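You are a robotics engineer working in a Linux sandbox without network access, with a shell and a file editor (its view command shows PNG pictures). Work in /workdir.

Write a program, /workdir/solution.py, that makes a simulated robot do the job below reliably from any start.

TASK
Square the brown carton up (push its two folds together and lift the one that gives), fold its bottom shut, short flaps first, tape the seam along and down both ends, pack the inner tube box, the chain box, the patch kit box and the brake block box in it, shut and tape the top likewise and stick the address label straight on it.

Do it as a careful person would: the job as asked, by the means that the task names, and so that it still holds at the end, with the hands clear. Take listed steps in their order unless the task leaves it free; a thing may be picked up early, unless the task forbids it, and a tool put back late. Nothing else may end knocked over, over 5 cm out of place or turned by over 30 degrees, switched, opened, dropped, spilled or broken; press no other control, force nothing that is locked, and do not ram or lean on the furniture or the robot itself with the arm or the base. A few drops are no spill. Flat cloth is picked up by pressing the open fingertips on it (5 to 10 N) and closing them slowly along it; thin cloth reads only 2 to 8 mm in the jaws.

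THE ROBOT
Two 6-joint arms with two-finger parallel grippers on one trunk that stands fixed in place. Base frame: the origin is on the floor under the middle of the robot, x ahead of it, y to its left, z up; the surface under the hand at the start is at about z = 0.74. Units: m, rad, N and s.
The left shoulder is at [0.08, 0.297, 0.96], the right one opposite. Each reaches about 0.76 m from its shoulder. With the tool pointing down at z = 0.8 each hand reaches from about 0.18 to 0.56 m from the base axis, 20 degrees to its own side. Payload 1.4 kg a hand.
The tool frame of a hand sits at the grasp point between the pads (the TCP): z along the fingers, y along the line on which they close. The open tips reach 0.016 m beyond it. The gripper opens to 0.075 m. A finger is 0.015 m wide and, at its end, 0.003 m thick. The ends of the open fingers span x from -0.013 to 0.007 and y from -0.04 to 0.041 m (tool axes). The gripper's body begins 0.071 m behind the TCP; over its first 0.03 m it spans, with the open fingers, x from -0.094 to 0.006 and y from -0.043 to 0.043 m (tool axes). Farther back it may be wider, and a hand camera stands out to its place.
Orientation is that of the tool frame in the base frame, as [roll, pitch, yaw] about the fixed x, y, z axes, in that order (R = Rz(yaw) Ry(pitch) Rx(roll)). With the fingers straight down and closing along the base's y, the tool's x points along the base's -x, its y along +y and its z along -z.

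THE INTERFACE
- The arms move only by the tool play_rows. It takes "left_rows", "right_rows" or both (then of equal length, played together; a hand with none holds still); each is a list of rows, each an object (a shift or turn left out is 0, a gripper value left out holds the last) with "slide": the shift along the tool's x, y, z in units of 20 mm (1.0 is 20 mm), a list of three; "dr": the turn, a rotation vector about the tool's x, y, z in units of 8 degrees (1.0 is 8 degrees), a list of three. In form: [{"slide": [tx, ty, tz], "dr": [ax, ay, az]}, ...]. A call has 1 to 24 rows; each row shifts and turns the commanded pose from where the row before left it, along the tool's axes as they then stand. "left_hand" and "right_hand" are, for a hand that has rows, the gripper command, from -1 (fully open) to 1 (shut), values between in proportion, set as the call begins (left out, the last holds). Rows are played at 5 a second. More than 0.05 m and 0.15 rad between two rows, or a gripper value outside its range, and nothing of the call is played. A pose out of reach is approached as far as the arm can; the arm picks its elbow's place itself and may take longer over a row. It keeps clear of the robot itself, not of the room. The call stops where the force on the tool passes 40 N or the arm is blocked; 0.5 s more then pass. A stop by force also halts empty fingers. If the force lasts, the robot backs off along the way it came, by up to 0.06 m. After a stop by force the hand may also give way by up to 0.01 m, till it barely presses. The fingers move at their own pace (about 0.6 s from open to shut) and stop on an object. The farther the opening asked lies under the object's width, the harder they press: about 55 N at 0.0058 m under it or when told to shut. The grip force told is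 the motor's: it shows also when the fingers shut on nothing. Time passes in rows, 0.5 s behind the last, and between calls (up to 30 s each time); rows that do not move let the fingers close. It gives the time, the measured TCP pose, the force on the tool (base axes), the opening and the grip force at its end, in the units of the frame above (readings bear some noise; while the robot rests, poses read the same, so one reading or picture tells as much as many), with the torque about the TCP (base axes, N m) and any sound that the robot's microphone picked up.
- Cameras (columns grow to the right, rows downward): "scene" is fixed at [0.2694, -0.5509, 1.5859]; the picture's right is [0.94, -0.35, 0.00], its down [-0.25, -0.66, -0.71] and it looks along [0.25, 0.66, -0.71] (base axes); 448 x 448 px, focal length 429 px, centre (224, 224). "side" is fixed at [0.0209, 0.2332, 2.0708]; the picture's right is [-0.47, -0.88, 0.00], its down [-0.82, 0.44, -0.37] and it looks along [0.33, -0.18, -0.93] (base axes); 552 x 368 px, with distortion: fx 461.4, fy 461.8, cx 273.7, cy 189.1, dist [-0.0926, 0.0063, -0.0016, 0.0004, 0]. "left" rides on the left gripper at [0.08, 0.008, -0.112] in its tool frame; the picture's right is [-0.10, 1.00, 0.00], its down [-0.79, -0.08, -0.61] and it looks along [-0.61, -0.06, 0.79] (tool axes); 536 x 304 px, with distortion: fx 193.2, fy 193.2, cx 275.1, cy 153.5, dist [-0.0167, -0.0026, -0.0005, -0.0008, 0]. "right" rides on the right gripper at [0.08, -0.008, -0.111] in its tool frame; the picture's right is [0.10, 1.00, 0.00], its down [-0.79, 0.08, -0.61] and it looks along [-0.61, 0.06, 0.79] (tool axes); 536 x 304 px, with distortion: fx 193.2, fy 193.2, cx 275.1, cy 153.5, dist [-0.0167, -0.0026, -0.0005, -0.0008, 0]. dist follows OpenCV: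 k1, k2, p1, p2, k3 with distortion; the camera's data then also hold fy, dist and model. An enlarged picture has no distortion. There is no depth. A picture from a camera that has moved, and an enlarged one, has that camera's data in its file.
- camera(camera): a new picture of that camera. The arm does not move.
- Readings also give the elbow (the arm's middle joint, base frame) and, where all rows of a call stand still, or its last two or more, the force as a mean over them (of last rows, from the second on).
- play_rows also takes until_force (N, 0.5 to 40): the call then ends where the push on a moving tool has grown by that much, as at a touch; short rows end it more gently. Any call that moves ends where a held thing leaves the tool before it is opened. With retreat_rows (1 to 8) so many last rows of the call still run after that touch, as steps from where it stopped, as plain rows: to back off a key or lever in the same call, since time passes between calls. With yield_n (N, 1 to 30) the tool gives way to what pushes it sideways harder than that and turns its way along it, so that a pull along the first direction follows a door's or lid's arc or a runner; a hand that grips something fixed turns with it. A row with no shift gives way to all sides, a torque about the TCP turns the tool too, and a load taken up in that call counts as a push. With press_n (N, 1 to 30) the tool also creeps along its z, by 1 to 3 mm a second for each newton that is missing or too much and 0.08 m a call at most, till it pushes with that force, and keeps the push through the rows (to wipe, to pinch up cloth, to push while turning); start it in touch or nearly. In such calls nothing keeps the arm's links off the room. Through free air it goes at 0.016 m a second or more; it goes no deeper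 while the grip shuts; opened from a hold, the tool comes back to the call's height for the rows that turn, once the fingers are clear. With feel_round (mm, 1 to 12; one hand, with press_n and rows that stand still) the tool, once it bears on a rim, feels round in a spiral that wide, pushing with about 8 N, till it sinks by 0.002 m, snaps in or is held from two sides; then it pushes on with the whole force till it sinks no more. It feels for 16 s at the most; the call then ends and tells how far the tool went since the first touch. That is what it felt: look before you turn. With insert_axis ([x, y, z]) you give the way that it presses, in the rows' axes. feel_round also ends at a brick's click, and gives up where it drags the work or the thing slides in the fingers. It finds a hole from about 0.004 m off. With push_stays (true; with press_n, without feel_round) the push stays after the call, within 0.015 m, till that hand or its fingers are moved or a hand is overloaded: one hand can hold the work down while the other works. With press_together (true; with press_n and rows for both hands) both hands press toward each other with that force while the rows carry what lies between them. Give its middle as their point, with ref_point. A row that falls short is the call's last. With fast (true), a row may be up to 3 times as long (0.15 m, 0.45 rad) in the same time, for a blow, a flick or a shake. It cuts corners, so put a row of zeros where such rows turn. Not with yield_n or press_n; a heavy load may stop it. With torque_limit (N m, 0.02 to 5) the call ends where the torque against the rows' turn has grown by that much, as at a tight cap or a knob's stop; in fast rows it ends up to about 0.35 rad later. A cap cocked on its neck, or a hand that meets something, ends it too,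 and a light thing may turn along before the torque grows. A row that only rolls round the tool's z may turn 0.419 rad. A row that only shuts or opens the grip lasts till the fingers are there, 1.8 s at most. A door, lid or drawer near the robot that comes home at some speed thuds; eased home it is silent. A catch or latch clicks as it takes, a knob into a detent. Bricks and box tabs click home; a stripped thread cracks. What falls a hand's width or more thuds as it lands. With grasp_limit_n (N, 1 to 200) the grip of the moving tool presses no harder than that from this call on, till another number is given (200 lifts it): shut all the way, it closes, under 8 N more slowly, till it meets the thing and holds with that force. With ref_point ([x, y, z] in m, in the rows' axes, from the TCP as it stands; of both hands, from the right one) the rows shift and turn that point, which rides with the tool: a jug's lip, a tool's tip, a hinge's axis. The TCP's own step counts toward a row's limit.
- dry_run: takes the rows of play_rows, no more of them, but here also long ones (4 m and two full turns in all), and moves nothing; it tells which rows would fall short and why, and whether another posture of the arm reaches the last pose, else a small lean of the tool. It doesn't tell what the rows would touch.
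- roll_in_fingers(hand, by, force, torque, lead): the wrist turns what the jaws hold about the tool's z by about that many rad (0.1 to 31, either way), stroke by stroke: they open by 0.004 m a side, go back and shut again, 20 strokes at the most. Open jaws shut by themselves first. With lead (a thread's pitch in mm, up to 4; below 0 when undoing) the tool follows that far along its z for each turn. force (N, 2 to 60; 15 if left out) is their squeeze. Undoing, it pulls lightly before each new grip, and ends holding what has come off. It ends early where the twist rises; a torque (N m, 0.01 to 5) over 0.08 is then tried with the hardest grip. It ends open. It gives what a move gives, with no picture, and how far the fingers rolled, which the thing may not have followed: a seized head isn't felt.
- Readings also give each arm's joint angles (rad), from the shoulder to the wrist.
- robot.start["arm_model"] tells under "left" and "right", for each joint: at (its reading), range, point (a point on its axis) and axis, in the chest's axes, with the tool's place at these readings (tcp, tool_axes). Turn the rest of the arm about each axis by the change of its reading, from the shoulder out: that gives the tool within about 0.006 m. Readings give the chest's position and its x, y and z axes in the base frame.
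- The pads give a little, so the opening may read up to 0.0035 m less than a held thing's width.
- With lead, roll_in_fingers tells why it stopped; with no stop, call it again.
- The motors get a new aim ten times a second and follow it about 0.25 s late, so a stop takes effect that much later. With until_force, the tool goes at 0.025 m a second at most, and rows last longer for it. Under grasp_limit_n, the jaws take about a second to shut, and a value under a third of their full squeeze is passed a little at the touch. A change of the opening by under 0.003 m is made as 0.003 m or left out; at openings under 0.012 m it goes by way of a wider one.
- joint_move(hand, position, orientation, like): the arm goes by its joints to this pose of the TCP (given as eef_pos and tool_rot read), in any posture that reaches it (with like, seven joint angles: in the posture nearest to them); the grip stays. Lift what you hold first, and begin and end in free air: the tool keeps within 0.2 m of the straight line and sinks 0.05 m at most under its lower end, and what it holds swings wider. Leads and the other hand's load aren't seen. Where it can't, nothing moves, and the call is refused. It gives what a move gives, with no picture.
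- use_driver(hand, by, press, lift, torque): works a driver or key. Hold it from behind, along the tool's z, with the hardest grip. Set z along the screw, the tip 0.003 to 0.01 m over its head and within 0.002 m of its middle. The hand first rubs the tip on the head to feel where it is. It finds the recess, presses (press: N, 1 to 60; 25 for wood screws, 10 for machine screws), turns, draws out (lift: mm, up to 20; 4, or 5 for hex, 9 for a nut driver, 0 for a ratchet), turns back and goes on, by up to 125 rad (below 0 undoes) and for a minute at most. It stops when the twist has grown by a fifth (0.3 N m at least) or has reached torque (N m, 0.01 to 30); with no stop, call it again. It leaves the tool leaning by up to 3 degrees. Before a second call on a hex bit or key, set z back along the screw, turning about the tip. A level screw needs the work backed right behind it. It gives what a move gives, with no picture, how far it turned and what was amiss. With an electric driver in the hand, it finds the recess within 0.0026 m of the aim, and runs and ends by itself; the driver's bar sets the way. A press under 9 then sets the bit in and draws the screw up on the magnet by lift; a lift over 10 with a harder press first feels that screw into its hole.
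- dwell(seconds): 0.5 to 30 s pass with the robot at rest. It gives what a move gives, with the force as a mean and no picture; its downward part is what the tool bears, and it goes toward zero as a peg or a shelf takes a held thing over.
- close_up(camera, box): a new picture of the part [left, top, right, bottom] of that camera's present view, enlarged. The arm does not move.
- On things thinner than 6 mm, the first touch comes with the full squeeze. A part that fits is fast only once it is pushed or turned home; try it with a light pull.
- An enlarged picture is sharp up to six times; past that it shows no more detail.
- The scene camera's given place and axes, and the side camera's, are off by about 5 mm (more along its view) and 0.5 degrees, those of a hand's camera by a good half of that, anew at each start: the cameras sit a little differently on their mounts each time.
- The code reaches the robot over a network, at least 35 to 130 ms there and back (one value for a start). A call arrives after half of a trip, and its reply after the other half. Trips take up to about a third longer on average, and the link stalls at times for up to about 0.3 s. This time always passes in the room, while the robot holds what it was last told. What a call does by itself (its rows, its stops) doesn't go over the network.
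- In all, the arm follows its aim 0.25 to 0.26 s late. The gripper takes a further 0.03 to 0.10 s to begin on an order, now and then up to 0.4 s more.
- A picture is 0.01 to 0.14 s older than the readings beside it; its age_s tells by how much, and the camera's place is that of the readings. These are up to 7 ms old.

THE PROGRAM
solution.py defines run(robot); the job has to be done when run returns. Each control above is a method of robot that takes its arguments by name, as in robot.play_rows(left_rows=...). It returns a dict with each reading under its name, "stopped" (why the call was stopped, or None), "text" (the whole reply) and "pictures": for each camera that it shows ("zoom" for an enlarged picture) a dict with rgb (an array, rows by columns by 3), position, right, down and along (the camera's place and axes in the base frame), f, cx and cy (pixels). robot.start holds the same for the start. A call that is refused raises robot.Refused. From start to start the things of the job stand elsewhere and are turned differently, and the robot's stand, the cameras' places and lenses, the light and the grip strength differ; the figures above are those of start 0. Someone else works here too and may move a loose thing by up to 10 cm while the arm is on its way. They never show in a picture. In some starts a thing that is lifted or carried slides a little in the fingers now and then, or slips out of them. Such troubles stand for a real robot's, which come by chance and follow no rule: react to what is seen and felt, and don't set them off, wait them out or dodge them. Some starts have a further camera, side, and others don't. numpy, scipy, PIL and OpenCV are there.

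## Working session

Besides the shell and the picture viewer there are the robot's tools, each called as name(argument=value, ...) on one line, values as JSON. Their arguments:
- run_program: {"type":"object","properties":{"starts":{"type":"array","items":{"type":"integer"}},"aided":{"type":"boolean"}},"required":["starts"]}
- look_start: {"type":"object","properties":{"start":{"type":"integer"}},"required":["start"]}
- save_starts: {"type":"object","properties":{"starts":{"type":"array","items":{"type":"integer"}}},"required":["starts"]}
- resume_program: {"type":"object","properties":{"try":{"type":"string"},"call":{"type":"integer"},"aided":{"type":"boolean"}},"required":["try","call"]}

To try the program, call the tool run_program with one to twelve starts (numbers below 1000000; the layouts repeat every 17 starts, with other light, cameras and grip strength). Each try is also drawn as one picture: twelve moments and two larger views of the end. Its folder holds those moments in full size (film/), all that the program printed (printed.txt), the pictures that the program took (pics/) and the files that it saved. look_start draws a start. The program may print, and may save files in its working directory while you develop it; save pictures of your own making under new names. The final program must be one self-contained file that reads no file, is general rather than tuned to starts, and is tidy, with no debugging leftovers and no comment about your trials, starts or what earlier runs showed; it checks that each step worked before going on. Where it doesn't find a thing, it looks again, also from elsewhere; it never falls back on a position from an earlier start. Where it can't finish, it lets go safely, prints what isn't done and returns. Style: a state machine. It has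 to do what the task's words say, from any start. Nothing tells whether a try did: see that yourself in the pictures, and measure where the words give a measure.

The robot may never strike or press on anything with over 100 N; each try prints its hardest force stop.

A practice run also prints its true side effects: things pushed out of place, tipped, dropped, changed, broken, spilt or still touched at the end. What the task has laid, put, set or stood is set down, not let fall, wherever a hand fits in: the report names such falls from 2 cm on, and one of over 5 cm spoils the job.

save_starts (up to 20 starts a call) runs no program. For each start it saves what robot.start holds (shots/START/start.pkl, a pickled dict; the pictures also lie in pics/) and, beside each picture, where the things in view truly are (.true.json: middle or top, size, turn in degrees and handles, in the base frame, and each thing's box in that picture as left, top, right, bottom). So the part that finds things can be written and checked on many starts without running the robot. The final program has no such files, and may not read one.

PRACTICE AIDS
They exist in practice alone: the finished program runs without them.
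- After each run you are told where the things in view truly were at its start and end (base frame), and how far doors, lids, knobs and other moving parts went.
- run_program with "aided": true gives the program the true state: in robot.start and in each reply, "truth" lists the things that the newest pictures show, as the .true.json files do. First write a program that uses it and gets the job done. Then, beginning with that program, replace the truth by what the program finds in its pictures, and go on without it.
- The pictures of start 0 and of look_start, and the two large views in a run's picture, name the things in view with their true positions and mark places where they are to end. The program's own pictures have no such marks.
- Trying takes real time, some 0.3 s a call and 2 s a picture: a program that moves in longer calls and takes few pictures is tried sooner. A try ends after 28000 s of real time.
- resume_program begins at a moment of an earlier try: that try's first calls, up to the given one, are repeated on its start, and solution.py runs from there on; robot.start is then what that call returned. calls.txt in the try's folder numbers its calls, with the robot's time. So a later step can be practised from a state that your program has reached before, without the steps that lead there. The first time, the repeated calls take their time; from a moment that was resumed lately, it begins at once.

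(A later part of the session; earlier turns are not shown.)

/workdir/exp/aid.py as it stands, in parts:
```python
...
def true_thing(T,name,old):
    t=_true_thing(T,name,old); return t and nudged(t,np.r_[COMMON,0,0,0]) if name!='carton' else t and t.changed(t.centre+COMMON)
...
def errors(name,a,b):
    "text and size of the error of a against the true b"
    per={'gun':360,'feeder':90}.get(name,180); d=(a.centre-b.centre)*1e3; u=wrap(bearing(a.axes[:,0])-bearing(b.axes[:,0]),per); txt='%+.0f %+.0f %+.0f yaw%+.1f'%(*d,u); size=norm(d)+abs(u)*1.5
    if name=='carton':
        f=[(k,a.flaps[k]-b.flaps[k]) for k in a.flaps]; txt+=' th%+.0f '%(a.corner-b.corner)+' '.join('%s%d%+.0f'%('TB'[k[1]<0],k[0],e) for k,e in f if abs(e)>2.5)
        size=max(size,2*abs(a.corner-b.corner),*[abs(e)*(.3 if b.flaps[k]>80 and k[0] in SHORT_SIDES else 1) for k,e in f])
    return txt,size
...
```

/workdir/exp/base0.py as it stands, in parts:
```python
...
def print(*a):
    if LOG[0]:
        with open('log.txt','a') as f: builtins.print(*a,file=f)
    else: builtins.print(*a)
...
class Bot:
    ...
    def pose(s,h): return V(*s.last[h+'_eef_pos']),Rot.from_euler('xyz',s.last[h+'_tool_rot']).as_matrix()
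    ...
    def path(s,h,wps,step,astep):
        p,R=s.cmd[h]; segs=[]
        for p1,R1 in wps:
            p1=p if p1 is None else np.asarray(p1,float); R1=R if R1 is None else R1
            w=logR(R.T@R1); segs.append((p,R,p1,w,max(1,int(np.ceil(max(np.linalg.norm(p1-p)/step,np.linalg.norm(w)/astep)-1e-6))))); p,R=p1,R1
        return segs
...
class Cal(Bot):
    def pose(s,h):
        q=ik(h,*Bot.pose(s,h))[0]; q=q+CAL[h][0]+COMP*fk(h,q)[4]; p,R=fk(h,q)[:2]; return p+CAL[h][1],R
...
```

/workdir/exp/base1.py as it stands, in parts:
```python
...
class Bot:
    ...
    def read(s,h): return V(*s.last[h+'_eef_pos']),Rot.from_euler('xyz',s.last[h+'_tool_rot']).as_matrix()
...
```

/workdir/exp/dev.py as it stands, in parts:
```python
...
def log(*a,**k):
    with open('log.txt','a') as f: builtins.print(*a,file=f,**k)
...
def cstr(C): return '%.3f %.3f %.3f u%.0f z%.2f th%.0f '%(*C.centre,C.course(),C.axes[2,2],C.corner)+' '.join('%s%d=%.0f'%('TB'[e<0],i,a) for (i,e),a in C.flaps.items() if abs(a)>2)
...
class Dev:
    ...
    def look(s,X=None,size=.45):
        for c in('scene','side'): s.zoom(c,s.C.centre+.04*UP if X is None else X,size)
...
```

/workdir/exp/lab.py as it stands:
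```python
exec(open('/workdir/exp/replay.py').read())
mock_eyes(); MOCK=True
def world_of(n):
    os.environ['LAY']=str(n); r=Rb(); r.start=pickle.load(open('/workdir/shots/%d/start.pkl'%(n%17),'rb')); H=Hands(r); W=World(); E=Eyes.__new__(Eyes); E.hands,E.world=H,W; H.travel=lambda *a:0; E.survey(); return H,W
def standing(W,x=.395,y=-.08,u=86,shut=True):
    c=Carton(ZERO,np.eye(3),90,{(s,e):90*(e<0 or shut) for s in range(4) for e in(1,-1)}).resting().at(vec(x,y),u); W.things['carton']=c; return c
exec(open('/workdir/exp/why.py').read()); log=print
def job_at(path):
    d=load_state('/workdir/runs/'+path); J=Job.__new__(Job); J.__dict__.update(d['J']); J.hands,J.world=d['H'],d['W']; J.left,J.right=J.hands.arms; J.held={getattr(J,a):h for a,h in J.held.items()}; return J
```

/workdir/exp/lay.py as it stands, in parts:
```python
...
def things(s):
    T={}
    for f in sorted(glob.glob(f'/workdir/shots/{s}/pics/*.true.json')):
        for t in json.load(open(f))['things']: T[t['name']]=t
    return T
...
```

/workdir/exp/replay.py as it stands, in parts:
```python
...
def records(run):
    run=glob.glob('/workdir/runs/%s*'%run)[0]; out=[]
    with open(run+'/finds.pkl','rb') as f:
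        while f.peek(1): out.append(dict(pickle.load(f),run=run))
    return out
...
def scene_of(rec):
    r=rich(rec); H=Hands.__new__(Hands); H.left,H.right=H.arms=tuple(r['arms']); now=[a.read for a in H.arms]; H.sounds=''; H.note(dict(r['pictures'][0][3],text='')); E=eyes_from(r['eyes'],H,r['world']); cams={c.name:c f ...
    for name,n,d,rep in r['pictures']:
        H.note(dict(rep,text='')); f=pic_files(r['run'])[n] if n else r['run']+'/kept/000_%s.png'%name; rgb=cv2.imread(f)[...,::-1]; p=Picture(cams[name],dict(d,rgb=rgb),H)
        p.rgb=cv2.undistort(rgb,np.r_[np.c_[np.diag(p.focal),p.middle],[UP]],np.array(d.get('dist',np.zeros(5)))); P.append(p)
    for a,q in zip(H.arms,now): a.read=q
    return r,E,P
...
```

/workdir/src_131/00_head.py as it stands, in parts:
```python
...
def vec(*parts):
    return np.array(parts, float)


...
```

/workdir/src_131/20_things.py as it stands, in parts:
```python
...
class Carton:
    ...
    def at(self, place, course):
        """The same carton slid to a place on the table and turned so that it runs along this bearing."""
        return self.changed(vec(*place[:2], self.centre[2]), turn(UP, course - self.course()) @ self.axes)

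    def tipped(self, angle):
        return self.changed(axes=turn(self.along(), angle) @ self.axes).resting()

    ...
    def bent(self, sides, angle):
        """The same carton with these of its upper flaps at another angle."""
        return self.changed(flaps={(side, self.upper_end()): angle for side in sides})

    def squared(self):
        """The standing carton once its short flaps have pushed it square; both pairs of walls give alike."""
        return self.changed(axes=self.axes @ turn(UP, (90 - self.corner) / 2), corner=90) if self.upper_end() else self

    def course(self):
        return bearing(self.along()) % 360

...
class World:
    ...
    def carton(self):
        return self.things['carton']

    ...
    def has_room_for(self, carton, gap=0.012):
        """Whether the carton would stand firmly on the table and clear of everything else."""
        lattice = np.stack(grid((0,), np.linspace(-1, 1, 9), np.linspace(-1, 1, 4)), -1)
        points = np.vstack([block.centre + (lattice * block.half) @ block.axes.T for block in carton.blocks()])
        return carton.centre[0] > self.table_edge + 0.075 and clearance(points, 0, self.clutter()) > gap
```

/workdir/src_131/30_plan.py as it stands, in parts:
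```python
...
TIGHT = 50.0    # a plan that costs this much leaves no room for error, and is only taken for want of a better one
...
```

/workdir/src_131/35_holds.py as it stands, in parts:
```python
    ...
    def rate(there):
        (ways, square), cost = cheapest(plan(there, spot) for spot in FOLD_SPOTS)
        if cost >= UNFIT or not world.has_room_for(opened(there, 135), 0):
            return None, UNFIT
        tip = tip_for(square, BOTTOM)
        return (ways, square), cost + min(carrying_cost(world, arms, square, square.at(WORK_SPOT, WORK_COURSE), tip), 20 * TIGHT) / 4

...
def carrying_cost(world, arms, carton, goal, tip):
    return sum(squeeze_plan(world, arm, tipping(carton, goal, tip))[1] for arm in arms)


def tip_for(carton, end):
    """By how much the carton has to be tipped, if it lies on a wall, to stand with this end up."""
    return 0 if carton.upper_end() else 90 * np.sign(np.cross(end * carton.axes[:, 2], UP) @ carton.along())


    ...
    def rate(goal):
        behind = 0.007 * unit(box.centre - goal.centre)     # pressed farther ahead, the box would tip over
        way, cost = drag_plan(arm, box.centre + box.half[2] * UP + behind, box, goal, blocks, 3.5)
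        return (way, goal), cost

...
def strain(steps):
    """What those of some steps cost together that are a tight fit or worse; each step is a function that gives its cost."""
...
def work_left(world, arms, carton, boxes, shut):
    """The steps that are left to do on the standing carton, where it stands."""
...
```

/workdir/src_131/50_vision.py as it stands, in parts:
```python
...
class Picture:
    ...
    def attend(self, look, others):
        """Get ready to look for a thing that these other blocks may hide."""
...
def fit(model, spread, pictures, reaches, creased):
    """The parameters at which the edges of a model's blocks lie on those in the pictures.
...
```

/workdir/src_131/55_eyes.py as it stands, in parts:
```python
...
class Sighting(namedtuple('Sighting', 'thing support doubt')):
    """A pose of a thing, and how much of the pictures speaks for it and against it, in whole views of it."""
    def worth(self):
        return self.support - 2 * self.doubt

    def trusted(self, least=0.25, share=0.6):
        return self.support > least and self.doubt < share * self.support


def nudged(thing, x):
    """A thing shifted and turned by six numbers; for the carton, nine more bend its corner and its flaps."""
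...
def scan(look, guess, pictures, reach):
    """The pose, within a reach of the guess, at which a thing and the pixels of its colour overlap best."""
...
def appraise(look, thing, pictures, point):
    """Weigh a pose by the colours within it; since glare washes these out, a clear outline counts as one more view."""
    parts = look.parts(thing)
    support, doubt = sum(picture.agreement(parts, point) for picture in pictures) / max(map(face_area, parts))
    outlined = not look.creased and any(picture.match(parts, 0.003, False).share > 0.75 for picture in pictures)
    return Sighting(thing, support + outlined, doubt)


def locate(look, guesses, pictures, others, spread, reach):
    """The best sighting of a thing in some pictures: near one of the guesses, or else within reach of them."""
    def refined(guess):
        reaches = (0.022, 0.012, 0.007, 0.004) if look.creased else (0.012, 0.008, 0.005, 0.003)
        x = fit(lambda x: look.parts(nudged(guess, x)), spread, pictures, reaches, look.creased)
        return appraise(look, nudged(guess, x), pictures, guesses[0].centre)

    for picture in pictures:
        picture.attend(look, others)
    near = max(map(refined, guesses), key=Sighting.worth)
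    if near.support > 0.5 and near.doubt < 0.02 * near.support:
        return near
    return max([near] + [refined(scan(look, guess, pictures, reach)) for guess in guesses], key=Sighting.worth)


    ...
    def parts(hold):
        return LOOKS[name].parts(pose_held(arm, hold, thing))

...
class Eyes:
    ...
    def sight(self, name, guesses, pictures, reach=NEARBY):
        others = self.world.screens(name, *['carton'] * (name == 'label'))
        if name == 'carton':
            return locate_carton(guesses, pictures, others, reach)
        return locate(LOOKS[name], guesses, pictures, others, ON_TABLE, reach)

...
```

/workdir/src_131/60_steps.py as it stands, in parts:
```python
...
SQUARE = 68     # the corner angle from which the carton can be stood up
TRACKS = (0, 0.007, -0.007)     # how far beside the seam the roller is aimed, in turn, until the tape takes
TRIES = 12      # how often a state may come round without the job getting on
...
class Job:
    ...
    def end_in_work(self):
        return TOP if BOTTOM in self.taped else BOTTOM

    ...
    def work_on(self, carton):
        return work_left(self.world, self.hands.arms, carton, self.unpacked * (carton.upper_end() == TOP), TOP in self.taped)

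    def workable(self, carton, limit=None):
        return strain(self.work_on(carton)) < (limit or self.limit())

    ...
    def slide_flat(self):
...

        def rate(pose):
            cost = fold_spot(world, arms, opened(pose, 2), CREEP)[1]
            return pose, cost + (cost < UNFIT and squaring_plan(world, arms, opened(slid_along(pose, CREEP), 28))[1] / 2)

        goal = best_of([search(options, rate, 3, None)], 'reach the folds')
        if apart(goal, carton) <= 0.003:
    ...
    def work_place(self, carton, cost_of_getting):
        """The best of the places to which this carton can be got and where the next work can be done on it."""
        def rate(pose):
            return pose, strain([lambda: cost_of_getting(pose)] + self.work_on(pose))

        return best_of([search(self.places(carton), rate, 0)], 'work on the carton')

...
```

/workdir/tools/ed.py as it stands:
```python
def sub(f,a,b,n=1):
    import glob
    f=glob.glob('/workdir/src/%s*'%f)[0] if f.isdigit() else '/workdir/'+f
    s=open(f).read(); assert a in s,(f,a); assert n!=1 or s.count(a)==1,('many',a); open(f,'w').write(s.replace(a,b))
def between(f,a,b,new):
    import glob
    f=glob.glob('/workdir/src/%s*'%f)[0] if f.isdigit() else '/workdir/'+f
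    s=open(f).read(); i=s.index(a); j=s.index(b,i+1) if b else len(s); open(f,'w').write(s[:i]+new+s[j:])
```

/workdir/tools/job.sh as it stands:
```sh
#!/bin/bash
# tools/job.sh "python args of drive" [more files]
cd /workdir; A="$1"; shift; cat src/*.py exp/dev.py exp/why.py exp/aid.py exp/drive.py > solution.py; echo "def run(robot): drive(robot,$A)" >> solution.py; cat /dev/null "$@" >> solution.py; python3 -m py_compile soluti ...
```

View /workdir/view/a.png

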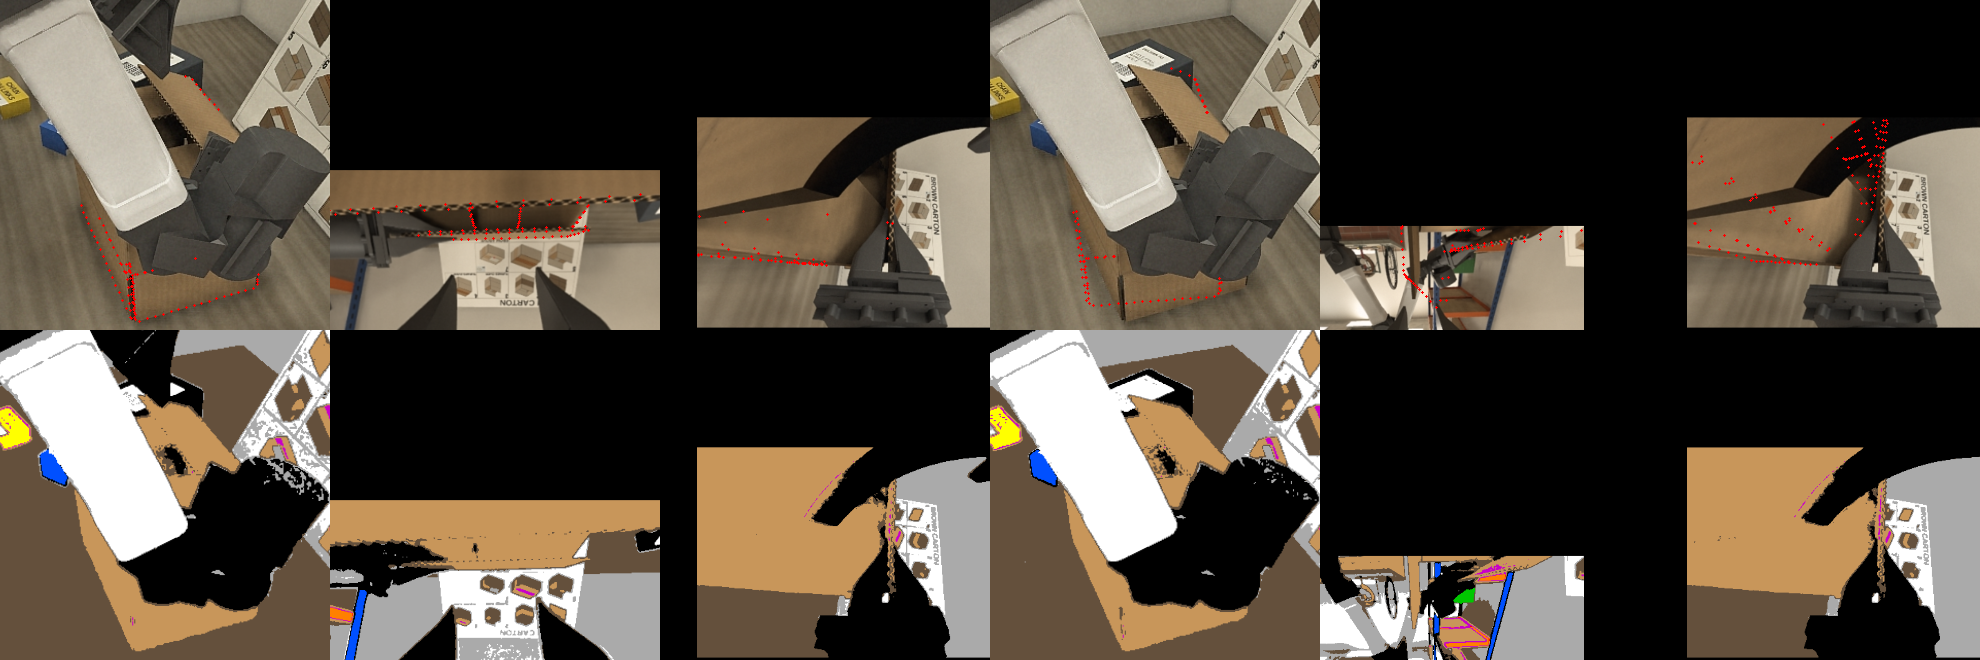

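```bash
cd /workdir; cat exp/ev.py; cat > exp/nf.py <<'EOF'
exec(open('/workdir/exp/replay.py').read())
import re
def locate(look, guesses, pictures, others, spread, reach):
    def refined(guess):
        reaches = (0.022, 0.012, 0.007, 0.004) if look.creased else (0.012, 0.008, 0.005, 0.003)
        x = fit(lambda x: look.parts(nudged(guess, x)), spread, pictures, reaches, look.creased)
        return appraise(look, nudged(guess, x), pictures, guesses[0].centre)
    for picture in pictures: picture.attend(look, others)
    near = max(map(refined, guesses), key=Sighting.worth)
    if near.support > 0.5 and near.doubt < 0.02 * near.support: return near
    far=max([refined(scan(look, guess, pictures, reach)) for guess in guesses], key=Sighting.worth)
    OUT.append((near,far)); return max(near,far,key=Sighting.worth)
for run in sys.argv[1:]:
    run=os.path.basename(run)
    want={int(m[0]) for m in re.findall(r'^#(\d+) (?!take_stock|survey|take_in).*\| off (\d+) ',open('/workdir/runs/%s/log.txt'%run).read(),re.M) if int(m[1])>20}
    for rec in records(run):
        if rec['kind']!='sight' or rec['n'] not in want: continue
        try: r,E,P=scene_of(rec)
        except Exception as e: continue
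        OUT=[]; s=E.sight(r['name'],r['guesses'],P,*r['args']); t=true_thing(r['truth'],r['name'],r['guesses'][0])
        if OUT and t:
            near,far=OUT[0]; a,b=(errors(r['name'],k.thing,t)[1] for k in (near,far))
            if far.worth()>near.worth() and abs(a-b)>6: print(run[:3],run[9:],r['n'],r['name'][:6],'near %.2f/%.2f e%d far %.2f/%.2f e%d gain %.2f'%(*near[1:],a,*far[1:],b,(far.worth()-near.worth())/max(near.support,.01)),'BAD'*int(b>a),flush=True)
EOF
export OMP_NUM_THREADS=1; (timeout 500 python3 exp/nf.py runs/131_* runs/130_* runs/125_* > /tmp/a.txt 2>&1 &  timeout 500 python3 exp/nf.py runs/118_* runs/117_* runs/116_* > /tmp/b.txt 2>&1; wait); cat /tmp/a.txt /tmp/b.txt | awk '{print $(NF-($NF=="BAD")), $0}' | sort -g | cut -d' ' -f2- | awk 'NR<=22 || /BAD/'; cat /tmp/a.txt /tmp/b.txt | wc -l
```

```text
"re-run recorded sightings: ev.py run [name] [from-to]"
exec(open('/workdir/exp/replay.py').read())
lo,hi=map(int,(sys.argv[3] if len(sys.argv)>3 else '0-9999').split('-'))
for rec in records(sys.argv[1]):
    if rec['kind']!='sight' or rec['who']=='take_in' or len(sys.argv)>2 and sys.argv[2] not in rec['name'] or not lo<=rec['n']<=hi: continue
    r,E,P=scene_of(rec); s=E.sight(r['name'],r['guesses'],P,*r['args']); t=true_thing(r['truth'],r['name'],r['guesses'][0]); txt,size=errors(r['name'],s.thing,t) if t else ('',0)
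    if size>float(os.environ.get('MIN',-1)) or not s.trusted(): print(r['n'],r['who'],r['name'],'%.2f/%.2f'%s[1:],txt,'<<<' if size>8 else '')
116 130 591 chain  near 1.89/0.16 e1 far 1.86/0.15 e29 gain 0.00 BAD
131 148 361 carton near 2.45/0.28 e39 far 2.74/0.42 e4 gain 0.01 
131 155 450 inner  near 0.67/0.37 e3 far 0.66/0.36 e25 gain 0.02 BAD
125 141 780 gun near 0.85/0.05 e26 far 0.99/0.09 e43 gain 0.07 BAD
118 131 509 chain  near 1.80/0.16 e6 far 1.79/0.08 e21 gain 0.08 BAD
118 129 167 carton near 6.93/0.42 e25 far 6.91/0.10 e8 gain 0.09 
131 148 353 carton near 1.78/0.43 e5 far 1.67/0.25 e43 gain 0.15 BAD
118 132 181 carton near 6.03/0.49 e38 far 6.24/0.11 e5 gain 0.16 
125 135 204 carton near 6.41/0.53 e29 far 6.57/0.08 e4 gain 0.17 
125 141 787 gun near 1.11/0.35 e33 far 1.11/0.10 e25 gain 0.45 
125 141 775 gun near 1.39/0.60 e41 far 1.22/0.05 e26 gain 0.67 
118 124 283 carton near 1.66/2.39 e121 far 2.58/1.22 e201 gain 1.96 BAD
125 140 453 chain  near 1.41/0.96 e41 far 3.16/0.15 e9 gain 2.39 
125 138 1489 gun near 0.82/0.12 e48 far 2.83/0.09 e7 gain 2.51 
130 155 612 inner  near 0.45/0.28 e3 far 1.45/0.20 e16 gain 2.56 BAD
116 117 439 chain  near 0.57/0.28 e18 far 1.59/0.04 e1 gain 2.63 
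118 124 245 gun near 0.70/0.31 e128 far 2.16/0.03 e7 gain 2.90 
131 151 532 chain  near 0.58/0.40 e17 far 1.64/0.04 e5 gain 3.06 
131 172 979 gun near 0.46/0.11 e40 far 2.36/0.04 e10 gain 4.51 
117 120 902 gun near 0.41/0.35 e71 far 1.70/0.01 e12 gain 4.81 
131 148 402 gun near 0.49/1.52 e136 far 2.12/0.01 e8 gain 9.61 
118 128 427 inner  near 0.28/1.39 e59 far 1.71/0.03 e6 gain 14.65 
33
```

```bash
cd /workdir/tools; python3 - <<'EOF'
from ed import *
sub('55','''    return max([near] + [refined(scan(look, guess, pictures, reach)) for guess in guesses], key=Sighting.worth)
''','''    far = max((refined(scan(look, guess, pictures, reach)) for guess in guesses), key=Sighting.worth)
    return far if far.worth() > near.worth() + 2 * far.doubt * near.trusted() else near
''')
EOF
cd ..; cat > exp/t.py <<'EOF'
exec(open('/workdir/exp/lab.py').read()); log=lambda *a:0
for n in (192,216,237):
    J=job_at('131_start148/state%d.pkl'%n); W=J.world
    print(n,cstr(W.carton),'| goal',cstr(J.intended[0]), W.carton.squared().course())
c=W.carton.squared().bent(range(4),0); left,right=J.hands.arms
for x,y in ((.375,-.09),(.395,-.07),(.395,-.09),(.395,-.11),(.415,-.09)):
    print(x,y,[ (u,W.has_room_for(p,.02),[round(min(s(),999)) for s in work_left(W,J.hands.arms,p,[],False)]) for u in (86,89,92) for p in [c.at(vec(x,y),u)]])
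for k,t in W.things.items(): print(k,np.round(t.centre,3))
EOF
OMP_NUM_THREADS=1 python3 exp/t.py
```

```text
192 0.396 -0.089 0.870 u96 z-1.00 th94 B0=-4 B1=-2 B2=-2 | goal 0.395 -0.090 0.870 u95 z-1.00 th78 B0=-3 B2=3 97.5434677622337
216 0.401 -0.096 0.870 u91 z-1.00 th90 T1=2 T3=-3 | goal 0.395 -0.090 0.870 u89 z-1.00 th90 B0=-4 B1=-2 B2=-2 90.74872258972997
237 0.401 -0.102 0.870 u90 z-1.00 th89 T1=3 B2=-3 | goal 0.395 -0.090 0.870 u89 z-1.00 th90 T1=2 T3=-3 89.57344850797124
0.375 -0.09 [(86, np.True_, [1, 10]), (89, np.True_, [1, 10]), (92, np.True_, [2, 11])]
0.395 -0.07 [(86, np.True_, [2, 11]), (89, np.True_, [1, 10]), (92, np.True_, [1, 11])]
0.395 -0.09 [(86, np.True_, [1, 10]), (89, np.True_, [1, 11]), (92, np.True_, [1, 73])]
0.395 -0.11 [(86, np.True_, [1, 10]), (89, np.True_, [1, 67]), (92, np.True_, [1, 81])]
0.415 -0.09 [(86, np.True_, [1, 11]), (89, np.True_, [1, 68]), (92, np.True_, [1, 74])]
carton [ 0.401 -0.102  0.87 ]
sign [ 0.698 -0.084  0.871]
feeder [0.534 0.268 0.776]
inner tube box [0.352 0.193 0.761]
chain box [0.262 0.334 0.755]
patch kit box [0.404 0.368 0.752]
brake block box [0.55  0.129 0.755]
label [0.503 0.253 0.815]
gun [ 0.345 -0.507  0.769]
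```

```bash
cd /workdir/tools; python3 - <<'EOF'
from ed import *
sub('60','''        def rate(pose):
            return pose, strain([lambda: cost_of_getting(pose)] + self.work_on(pose))
''','''        def rate(pose):
            misses = (pose.at(pose.centre[:2] + way * MISS[:2], pose.course() + way * MISS[2]) for way in (1, -1))
            return pose, (strain([lambda: cost_of_getting(pose)] + self.work_on(pose))
                          or 1.3 * (not all(self.workable(missed, TIGHT) for missed in misses)))
''')
sub('60','''TRACKS = (''','''MISS = vec(0.007, -0.007, 2.5)  # by how much the carton may miss its place: ahead, to the left, in degrees
TRACKS = (''')
EOF
cd ..; cat > exp/t.py <<'EOF'
import sys,re
exec(open('/workdir/exp/lab.py').read()); log=lambda *a:0
for run in sys.argv[1:]:
    run=os.path.basename(run); L=open('/workdir/runs/%s/log.txt'%run).read(); out=[]
    for m in re.findall(r'=== #(\d+) stand_up',L)[:2]:
        J=job_at('%s/state%s.pkl'%(run,m)); c=J.world.carton; tip=tip_for(c,J.end_in_work()); t=time.time()
        g=J.work_place(c.tipped(tip),lambda pose: carrying_cost(J.world,J.hands.arms,c,pose,tip))
        out.append('%.3f %.3f %.0f (%.0fs)'%(*g.centre[:2],g.squared().course(),time.time()-t))
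    print(run,*out,flush=True)
EOF
export OMP_NUM_THREADS=1; (python3 exp/t.py runs/131_* > /tmp/a.txt 2>&1 &  python3 exp/t.py runs/130_* runs/125_start14* > /tmp/b.txt 2>&1; wait); cat /tmp/a.txt /tmp/b.txt | cut -c1-200
```

```text
131_start148 0.395 -0.090 86 (15s) 0.395 -0.090 89 (10s)
131_start149 0.395 -0.090 86 (12s) 0.395 -0.090 89 (10s)
131_start150 0.395 -0.090 86 (14s) 0.395 -0.090 89 (9s)
131_start151 0.395 -0.090 89 (8s) 0.395 -0.090 89 (9s)
131_start155 0.395 -0.090 89 (8s) 0.395 -0.090 89 (9s)
131_start172 0.395 -0.090 89 (8s) 0.395 -0.090 89 (9s)
130_start143 0.395 -0.090 86 (18s) 0.395 -0.090 89 (11s)
130_start144 0.395 -0.090 86 (15s) 0.395 -0.090 89 (9s)
130_start145 0.395 -0.090 86 (14s) 0.395 -0.090 89 (10s)
130_start146 0.375 -0.090 86 (70s) 0.395 -0.090 89 (9s)
130_start155 0.375 -0.090 86 (83s) 0.395 -0.090 89 (9s)
Traceback (most recent call last):
  File "/workdir/exp/t.py", line 7, in <module>
    g=J.work_place(c.tipped(tip),lambda pose: carrying_cost(J.world,J.hands.arms,c,pose,tip))
  File "<string>", line 2495, in work_place
  File "<string>", line 663, in search
  File "<string>", line 2492, in rate
  File "<string>", line 1249, in strain
  File "<string>", line 1257, in <lambda>
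  File "<string>", line 1136, in slot_costs
AttributeError: 'World' object has no attribute 'slots'
```

```bash
cd /workdir; grep -n "injected" tools/mock.py | cut -c1-260; grep -n "=== .* tape_far_end\|other arm" runs/130_start155/log.txt | cut -c1-200 | head
```

```text
26:        if RG.random()<float(os.environ.get('FAULT',0)) and s.calls>8: cut=RG.integers(0,max(len(k.get(h+'_rows',[])) for h in s.pose)+1); r['stopped']='injected'
52:=== #335 tape_far_end t=518 cpu=95 
169:=== #930 tape_far_end t=1411 cpu=179 
176:   #948 None ['left hand out of reach, approached as far as the arm can: row 13 (row 13: the arm would meet the other arm; short by 0.006 m and 0.017 rad)']
177:PRINT tape_far_end: a move was cut short: left hand out of reach, approached as far as the arm can: row 13 (row 13: the arm would meet the other arm; short by 0.006 m and 0.017 rad)
178:TROUBLE a move was cut short: left hand out of reach, approached as far as the arm can: row 13 (row 13: the arm would meet the other arm; short by 0.006 m and 0.017 rad) #950 ['tape_far_end:2676',
211:=== #1080 tape_far_end t=1690 cpu=199 
218:   #1098 None ['left hand out of reach, approached as far as the arm can: row 14 (row 14: the arm would meet the other arm; short by 0.004 m and 0.017 rad)']
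219:PRINT tape_far_end: a move was cut short: left hand out of reach, approached as far as the arm can: row 14 (row 14: the arm would meet the other arm; short by 0.004 m and 0.017 rad)
220:TROUBLE a move was cut short: left hand out of reach, approached as far as the arm can: row 14 (row 14: the arm would meet the other arm; short by 0.004 m and 0.017 rad) #1100 ['tape_far_end:2676'
258:=== #1264 tape_far_end t=2006 cpu=224 
```

```bash
cd /workdir; ls runs/130_start155/state930.pkl && tools/job.sh "'/workdir/runs/130_start155/state930.pkl',until='return_gun',troubles=2"
```

```text
runs/130_start155/state930.pkl
```

resume_program(try="130_start155", call=930, aided=true)

```text
start 155: the program ran to its end; ended at 1559 s after 76 calls; force stops 0; side effects: none; picture: runs/132_start155/film.png
truly, at the start (base frame, m): brown carton middle [0.331, 0.069, 0.742], turned -80.0 degrees; inner tube box middle [0.252, 0.461, 0.761], turned 144.0 degrees; brown carton inside top [0.287, 0.061, 0.823], turned -80.0 degrees; chain box middle [0.337, 0.337, 0.755], turned 15.0 degrees; patch kit box middle [0.362, 0.244, 0.752], turned -83.0 degrees; brake block box middle [0.231, 0.276, 0.755], turned -29.0 degrees; address label middle [0.513, 0.328, 0.815], turned -89.0 degrees; brown carton left bottom flap middle [0.239, 0.082, 0.748], turned to 0.0 degrees (shut 90.0, open 0.0); brown carton front bottom flap middle [0.241, 0.052, 0.742], turned to 0.0 degrees (shut 90.0, open 0.0); brown carton left wall middle [0.325, 0.098, 0.748], turned to 2.0 degrees (shut 90.0, open 0.0); brown carton back bottom flap middle [0.269, -0.105, 0.751], turned to 0.0 degrees (shut 90.0, open 0.0); brown carton back wall middle [0.359, -0.089, 0.751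], turned to 178.0 degrees (shut 90.0, open 0.0); brown carton left top flap middle [0.411, 0.114, 0.748], turned to 0.0 degrees (shut 90.0, open 0.0); brown carton front top flap middle [0.42, 0.085, 0.742], turned to 0.0 degrees (shut 90.0, open 0.0); brown carton back top flap middle [0.449, -0.072, 0.751], turned to 0.0 degrees (shut 90.0, open 0.0); label feeder middle [0.539, 0.328, 0.777], turned -89.0 degrees
truly, at the end (base frame, m): brown carton middle [0.465, -0.103, 0.792], turned -98.0 degrees; inner tube box middle [0.382, -0.142, 0.768], turned -96.0 degrees; brown carton inside top [0.384, -0.092, 0.748], turned -98.0 degrees; chain box middle [0.393, -0.034, 0.762], turned 81.0 degrees; patch kit box middle [0.381, -0.153, 0.801], turned -96.0 degrees; brake block box middle [0.392, -0.036, 0.792], turned -99.0 degrees; address label middle [0.513, 0.328, 0.815], turned -89.0 degrees; brown carton right top flap middle [0.373, -0.165, 0.839], turned to 90.0 degrees (shut 90.0, open 0.0); brown carton back top flap middle [0.342, -0.091, 0.843], turned to 90.3 degrees (shut 90.0, open 0.0); brown carton right wall middle [0.368, -0.205, 0.792], turned to 88.3 degrees (shut 90.0, open 0.0); brown carton front top flap middle [0.424, -0.098, 0.843], turned to 90.2 degrees (shut 90.0, open 0.0); red tape gun middle [0.382, -0.426, 0.769], turned 41.0 degrees
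truly, parts that move: brown carton left bottom flap turns from 90 (shut) to 0 (open) degrees: 0 at the start, 0 to 111.7 on the way, 89.7 at the end; brown carton front bottom flap turns from 90 (shut) to 0 (open) degrees: 0 at the start, -1.5 to 90.3 on the way, 90 at the end; brown carton left wall turns from 90 (shut) to 0 (open) degrees: 2 at the start, 2 to 135 on the way, 88.3 at the end; brown carton back bottom flap turns from 90 (shut) to 0 (open) degrees: 0 at the start, -1.5 to 90.3 on the way, 90 at the end; brown carton back wall turns from 90 (shut) to 0 (open) degrees: 178 at the start, 45 to 178 on the way, 91.7 at the end; brown carton left top flap turns from 90 (shut) to 0 (open) degrees: 0 at the start, 0 to 109.9 on the way, 90 at the end; brown carton front top flap turns from 90 (shut) to 0 (open) degrees: 0 at the start, -1 to 90.3 on the way, 90.2 at the end; brown carton back top flap turns from 90 (shut) to 0 (open) degrees: 0 at the start, 0 to 90.3 on the way, 90.3 at the end
```

```bash
cd /workdir; cut -c1-170 runs/132_start155/log.txt | tail -22; cat src/00_head.py
```

```text
   #939 None ['heard: rip']
   roll #939 [ 0.085  0.012 20.     0.5   -4.   ] [86.  1. 10.]
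#947 tape_far_end carton 0.383 -0.094 0.792 u82 z1.00 th88 T0=90 B0=90 T1=90 B1=90 T2=90 B2=90 T3=90 B3=90 | off 2 sl 3.53/0.06 0s -1 +2 +0 yaw+0.6 th+1  
   #948 None ['left hand out of reach, approached as far as the arm can: row 13 (row 13: the arm would meet the other arm; short by 0.006 m and 0.017 rad)']
   #952 None ['heard: rip']
   roll #952 [ 0.108  0.012 20.     0.5   -4.   ] [107.  -0.   9.]
   roll #953 [ 0.122  0.008 20.     0.    -1.   ] [118.   0.  10.]
   roll #954 [ 0.134 -0.015 20.     0.     0.   ] [133.   3. -16.]
   #955 None ['heard: rip, snap, rip']
   roll #955 [ 0.126 -0.06  26.     0.     0.   ] [134.  -0. -67.]
   #959 None ['heard: snap']
#963 held gun slid [-2. -2. -0.] [-0.1  2.9 -1. ] +4 +2 +3 yaw+1.1 tilt+0.1 | +7 +1 -1 yaw+0.1 tilt+2.7 |
   felt 16.3
#978 put_down gun [ 0.384 -0.423  0.769] 45 | off 10 sr 2.98/0.11 0s +2 +3 +0 yaw+3.7 <<<<9
=== #978 check_tape t=1491 cpu=4 
#982 check_tape carton 0.383 -0.094 0.792 u82 z1.00 th88 T0=90 B0=90 T1=90 B1=90 T2=90 B2=90 T3=90 B3=90 | off 2 s 2.01/0.03 0s -2 +2 +0 yaw+0.2 th+1  
   gains #983 scene 333333333444444444445........
   gains #987 left .................----....4444
   gains #991 left ........6666666665555....4333
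   gains #996 left 655555555566666666666....4333
   gains #1003 right 4444444333333332222..5554....
=== end #1006
"""Squares up, folds, tapes, packs and labels a carton with two soft-jointed arms.

The file has five layers: arm geometry, models of the things on the table, posture
planning and motion, vision, and the state machine that does the job.
"""
from collections import Counter, namedtuple
from contextlib import suppress
from copy import copy
from functools import lru_cache
from itertools import cycle, product

import cv2
import numpy as np
from scipy.ndimage import maximum_filter1d
from scipy.spatial.transform import Rotation

DEG = np.pi / 180
TABLE = 0.74
AHEAD, LEFT, UP = np.eye(3)
ZERO = np.zeros(3)
DOWN = np.diag([-1.0, 1.0, -1.0])


class Trouble(Exception):
    """A step did not work out; the state machine decides what to do next."""


class Slip(Trouble):
    """A held thing has slid in the fingers, or out of them."""


class Crowded(Trouble):
    """The robot has cut a move short to keep its arms apart."""


def vec(*parts):
    return np.array(parts, float)


def norm(v):
    return np.linalg.norm(v, axis=-1)


def unit(v):
    return v / norm(v)[..., None]


def dot(a, b):
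    return np.sum(a * b, axis=-1)


def rotation(vector):
    vector = np.asarray(vector, float)
    return Rotation.from_rotvec(vector.reshape(-1, 3)).as_matrix().reshape(vector.shape + (3,))


def rotation_vector(matrix):
    return Rotation.from_matrix(matrix).as_rotvec()


def angle_between(a, b):
    """The angle of the turn from one frame to another, in radians."""
    return norm(rotation_vector(a.T @ b))


def turn(axis, degrees):
    return rotation(np.asarray(degrees, float)[..., None] * DEG * axis)


def heading(degrees):
    return turn(UP, degrees) @ AHEAD


def bearing(v):
    return np.arctan2(v[1], v[0]) / DEG


def wrap(degrees, period=360):
    return (degrees + period / 2) % period - period / 2


def axes_from(z, x):
    """The right-handed frame with this z axis and an x axis as near to x as can be."""
    z = unit(z)
    x = unit(x - z * dot(z, x)[..., None])
    return np.stack(np.broadcast_arrays(x, np.cross(z, x), z), -1)


def grid(*ranges):
    """Every combination of the ranges, as one flat array for each."""
    return [part.ravel() for part in np.meshgrid(*ranges, indexing='ij')]
```

```bash
cd /workdir; cat src/*.py > /tmp/s.py; awk 'length>120' /tmp/s.py | wc -l; awk 'length>130' /tmp/s.py | wc -l; python3 - <<'EOF'
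import ast,re,collections
s=open('/tmp/s.py').read(); t=ast.parse(s)
names=set()
for n in ast.walk(t):
    if isinstance(n,(ast.FunctionDef,ast.ClassDef)): names.add(n.name)
    if isinstance(n,ast.Name) and isinstance(n.ctx,ast.Store): names.add(n.id)
    if isinstance(n,ast.Attribute) and isinstance(n.ctx,ast.Store): names.add(n.attr)
    if isinstance(n,ast.alias): names.add(n.asname or n.name)
loads=collections.Counter([n.id for n in ast.walk(t) if isinstance(n,ast.Name) and isinstance(n.ctx,ast.Load)]+[n.attr for n in ast.walk(t) if isinstance(n,ast.Attribute) and isinstance(n.ctx,ast.Load)])
print([n for n in names if not loads[n]])
for f in ast.walk(t):
    if isinstance(f,ast.FunctionDef):
        st={n.id for n in ast.walk(f) if isinstance(n,ast.Name) and isinstance(n.ctx,ast.Store)}|{a.arg for a in f.args.args}
        ld={n.id for n in ast.walk(f) if isinstance(n,ast.Name) and isinstance(n.ctx,ast.Load)}
        if st-ld-{'_','self'}: print(f.name,st-ld-{'_','self'})
EOF
cat src/10_arm.py
```

```text
69
11
['__init__', '__doc__', 'ROLL_RADIUS', '_']
fold_long_flaps {'end'}
plan {'square'}
plan {'place'}
plan {'box', 'goal'}
plan {'label', 'hold'}
# ---------------------------------------------------------------- arm geometry

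LOWER = vec(-2.58, -1.536, 0.035, -1.536, -1.536, -2.059)
UPPER = vec(2.58, 2.059, 3.054, 1.536, 1.536, 2.059)
UPPER_ARM, FOREARM, ELBOW_SET, WRIST_LINK = 0.264, 0.2523, 0.2402, 0.0741
WRIST_TO_TCP = vec(0.044, 0, 0.1662)
STIFFNESS = vec(250, 200, 200, 10, 11, 10)           # of the servos, N m / rad
FRICTION = vec(1.2, 2.0, 2.0, 0.3, 0.2, 0.2)         # N m
SAG = vec(0, 0.0004, 0.0014, 0.006, 0.006, 0)        # give that the motors cannot read, rad / N m
LEAD = vec(0.1, 0.25, 0.2, 0.9, 0.7, 0.7) * DEG      # command ahead of a moving joint, for friction
LEVERS = vec(0.4, 0.4, 0.4, 0.2, 0.2, 0.1)           # about how far each joint moves the hand, m / rad
OPEN = 0.075
TIP = vec(0, 0, 0.016)
TIP_CORNERS = np.array([[x, y, 0.016] for x in (0.006, -0.010) for y in (-0.003, 0.003)])

# Spheres (x, y, z, radius) that fill the hand, in tool axes; a finger's y counts from its pad.
FINGER_SPHERES = np.array([
    [0.002, 0.004, -0.004, 0.005], [-0.022, 0.003, -0.004, 0.005],
    [-0.002, 0.009, -0.024, 0.010], [-0.025, 0.008, -0.024, 0.009], [-0.043, 0.004, -0.024, 0.006],
    [-0.006, 0.013, -0.044, 0.014], [-0.035, 0.013, -0.044, 0.014], [-0.063, 0.005, -0.044, 0.007],
    [-0.010, 0.018, -0.060, 0.018], [-0.040, 0.018, -0.060, 0.018], [-0.080, 0.008, -0.062, 0.012]])
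HAND_SPHERES = np.array(
    [[x, y, -0.086, 0.019] for x in (-0.078, -0.044, -0.01) for y in (-0.026, 0.026)]
    + [[x, 0, -0.116, 0.009] for x in np.linspace(-0.002, 0.064, 7)]
    + [[-0.044, 0, z, 0.033] for z in (-0.12, -0.16)] + [[0.086, y, -0.12, 0.019] for y in (-0.014, 0.014)])
LINK_RADII = vec(0.032, 0.036, 0.05, 0.038, 0.044, 0.044, 0.044, 0.044, 0.046, 0.035, 0.035)

Chain = namedtuple('Chain', 'position axes joint_axes joint_points')
Aim = namedtuple('Aim', 'point axes at force', defaults=(ZERO, ZERO))
Aim.__doc__ = 'The tool point `at` is to lie at `point`, and push there with `force`.'


class Arm:
    """One arm: its kinematics, how its readings are off, and what it was last told."""

    def __init__(self, name):
        self.name = name
        self.side = 1 if name == 'left' else -1
        self.base = vec(0.06, 0.3 * self.side, 0.96)
        self.offset = np.zeros(6)       # true joint angles less their readings
        self.shift = np.zeros(3)        # true place of the arm less its nominal one
        self.opening = OPEN
        self.cargo = np.zeros((0, 4))   # spheres of what the hand carries, in tool axes
        self.weight = (0.0, ZERO)       # its weight and centre
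        self.read = self.sent = self.wanted = self.aim = None
        self.lead = np.zeros(6)
        self.trim = np.zeros(6)

    def chain(self, q):
        """Forward kinematics of the nominal arm, for any stack of joint vectors."""
        q = np.moveaxis(q, -1, 0)[..., None]
        out = np.cos(q[0]) * AHEAD + np.sin(q[0]) * LEFT
        across = np.cross(UP, out)

        def ray(angle):
            return out * np.sin(angle) + UP * np.cos(angle)

        shoulder = self.base + 0.02 * out
        elbow = shoulder + UPPER_ARM * ray(q[1])
        cuff = elbow + FOREARM * ray(q[1] + q[2] - ELBOW_SET)
        link = ray(q[1] + q[2] + q[3])
        wrist = cuff + WRIST_LINK * link
        under = np.cross(across, link)
        z = link * np.cos(q[4]) + across * np.sin(q[4])
        x = under * np.cos(q[5]) + np.cross(z, under) * np.sin(q[5])
        axes = np.stack([x, np.cross(z, x), z], -1)
        return Chain(wrist + axes @ WRIST_TO_TCP, axes,
                     np.stack([UP + 0 * out, across, across, across, -under, z], -2),
                     np.stack([self.base + 0 * out, shoulder, elbow, cuff, wrist, wrist], -2))

    def joints(self, position, axes):
        """Inverse kinematics of the nominal arm; out of reach, the elbow comes out straight."""
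        reach = position - axes @ WRIST_TO_TCP - self.base
        out = unit(reach * vec(1, 1, 0))
        across = np.cross(UP, out)
        x, z = axes[..., 0], axes[..., 2]
        pitch = (np.arctan2(dot(z, out), z[..., 2]) + 0.5) % (2 * np.pi) - 0.5
        link = out * np.sin(pitch)[..., None] + UP * np.cos(pitch)[..., None]
        under = np.cross(across, link)
        cuff = reach - WRIST_LINK * link
        far, high = dot(cuff, out) - 0.02, cuff[..., 2]
        bend = np.arccos(np.clip(
            (far ** 2 + high ** 2 - UPPER_ARM ** 2 - FOREARM ** 2) / (2 * UPPER_ARM * FOREARM), -1, 1))
        shoulder = np.arctan2(far, high) - np.arctan2(FOREARM * np.sin(bend), UPPER_ARM + FOREARM * np.cos(bend))
        return np.stack([np.arctan2(out[..., 1], out[..., 0]), shoulder, bend + ELBOW_SET,
                         pitch - shoulder - bend - ELBOW_SET, np.arcsin(np.clip(dot(z, across), -1, 1)),
                         np.arctan2(dot(np.cross(under, x), z), dot(under, x))], -1)

    def weight_torque(self, q):
        """The torque of the arm's own weight on each joint."""
        chain = self.chain(q)
        _, shoulder, elbow, cuff, wrist, _ = np.moveaxis(chain.joint_points, -2, 0)
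        z = chain.axes[..., 2]
        centres = np.stack([shoulder, (shoulder + elbow) / 2, (elbow + cuff) / 2,
                            wrist + 0.05 * chain.joint_axes[..., 4, :], wrist + 0.03 * z, wrist + 0.09 * z], -2)
        beyond = np.triu(np.ones((6, 6))) * vec(0, 1.47, 0.98, 0.47, 0.35, 0.6) * 9.81
        moment = beyond @ centres - beyond.sum(1)[:, None] * chain.joint_points
        return dot(chain.joint_axes, np.cross(UP, moment))

    def true_joints(self, reading):
        return reading + self.offset + SAG * self.weight_torque(reading)

    def reading_for(self, q):
        return q - self.offset - SAG * self.weight_torque(q)

    def solve(self, aim):
        return self.joints(aim.point - dot(aim.axes, aim.at[..., None, :]) - self.shift, aim.axes)

    def aim_of(self, q, at=ZERO):
        chain = self.chain(q)
        return Aim(chain.position + self.shift + chain.axes @ at, chain.axes, at)

    def raised(self):
        """The aim at which the hand is up and out of the way."""
        return self.aim_of(vec(0, -25, 80, 80, 0, 0) * DEG)

    def measured(self, at=ZERO):
        """Where a tool point truly is now."""
        return self.aim_of(self.true_joints(self.read), at)

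    def levers(self, q, at):
        """Rows: how a tool point moves with each joint; also the torque of a push there."""
        chain = self.chain(q)
        point = chain.position + dot(chain.axes, at[..., None, :])
        return np.cross(chain.joint_axes, point[..., None, :] - chain.joint_points)

    def load_torque(self, q):
        return self.levers(q, self.weight[1]) @ (self.weight[0] * UP)

    def command_for(self, aim):
        """The joint command under which the servos hold this aim, its push and the load."""
        q = self.solve(aim)
        torque = dot(self.levers(q, aim.at), aim.force[..., None, :]) + self.load_torque(q)
        return self.reading_for(q) + torque * (1 / STIFFNESS + SAG)

    def push(self, at=TIP):
        """The force with which a tool point pushes, from how far the joints trail their command."""
        q = self.true_joints(self.read)
        torque = STIFFNESS * (self.sent - self.read) - self.load_torque(q)
        return np.linalg.lstsq(self.levers(q, at) / FRICTION[:, None], torque / FRICTION, rcond=None)[0]

    def load(self, hold, spheres, weight, balance):
        """Note a thing in the hand; the hold, its spheres and its point of balance are in the thing's frame."""
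        self.cargo = np.c_[(spheres[:, :3] - hold.point) @ hold.axes + hold.at, spheres[:, 3]]
        self.weight = (weight, (balance - hold.point) @ hold.axes + hold.at)

    def unload(self):
        self.cargo, self.weight = np.zeros((0, 4)), (0.0, ZERO)

    def spheres(self, q, opening=None):
        """Centres and radii of spheres that fill the arm, the hand and its cargo."""
        gap = vec(0, (self.opening if opening is None else opening) / 2, 0, 0)
        hand = np.vstack([FINGER_SPHERES + gap, (FINGER_SPHERES + gap) * vec(1, -1, 1, 1), HAND_SPHERES, self.cargo])
        chain = self.chain(q)
        _, shoulder, elbow, cuff, wrist, _ = np.moveaxis(chain.joint_points, -2, 0)
        motor = chain.joint_axes[..., 4, :]
        knuckle = elbow + 0.09 * np.cross(unit(cuff - elbow), chain.joint_axes[..., 1, :])
        links = [wrist + 0.03 * motor, wrist + 0.067 * motor, (wrist + cuff) / 2 + 0.037 * motor]
        links += [cuff + (knuckle - cuff) * part for part in (0, 0.2, 0.4, 0.6, 0.8)]
        links += [elbow + (shoulder - elbow) * part for part in (0, 0.3, 0.6)]
        centres = chain.position[..., None, :] + hand[:, :3] @ np.swapaxes(chain.axes, -1, -2)
        return np.concatenate([centres, np.stack(links, -2)], -2) + self.shift, np.r_[hand[:, 3], LINK_RADII]


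def joint_slack(command):
    """How far a joint command stays from the nearest stop or from a straight elbow."""
    return np.minimum(np.minimum(command - LOWER, UPPER - command).min(-1), command[..., 2] - ELBOW_SET - 0.2)
```

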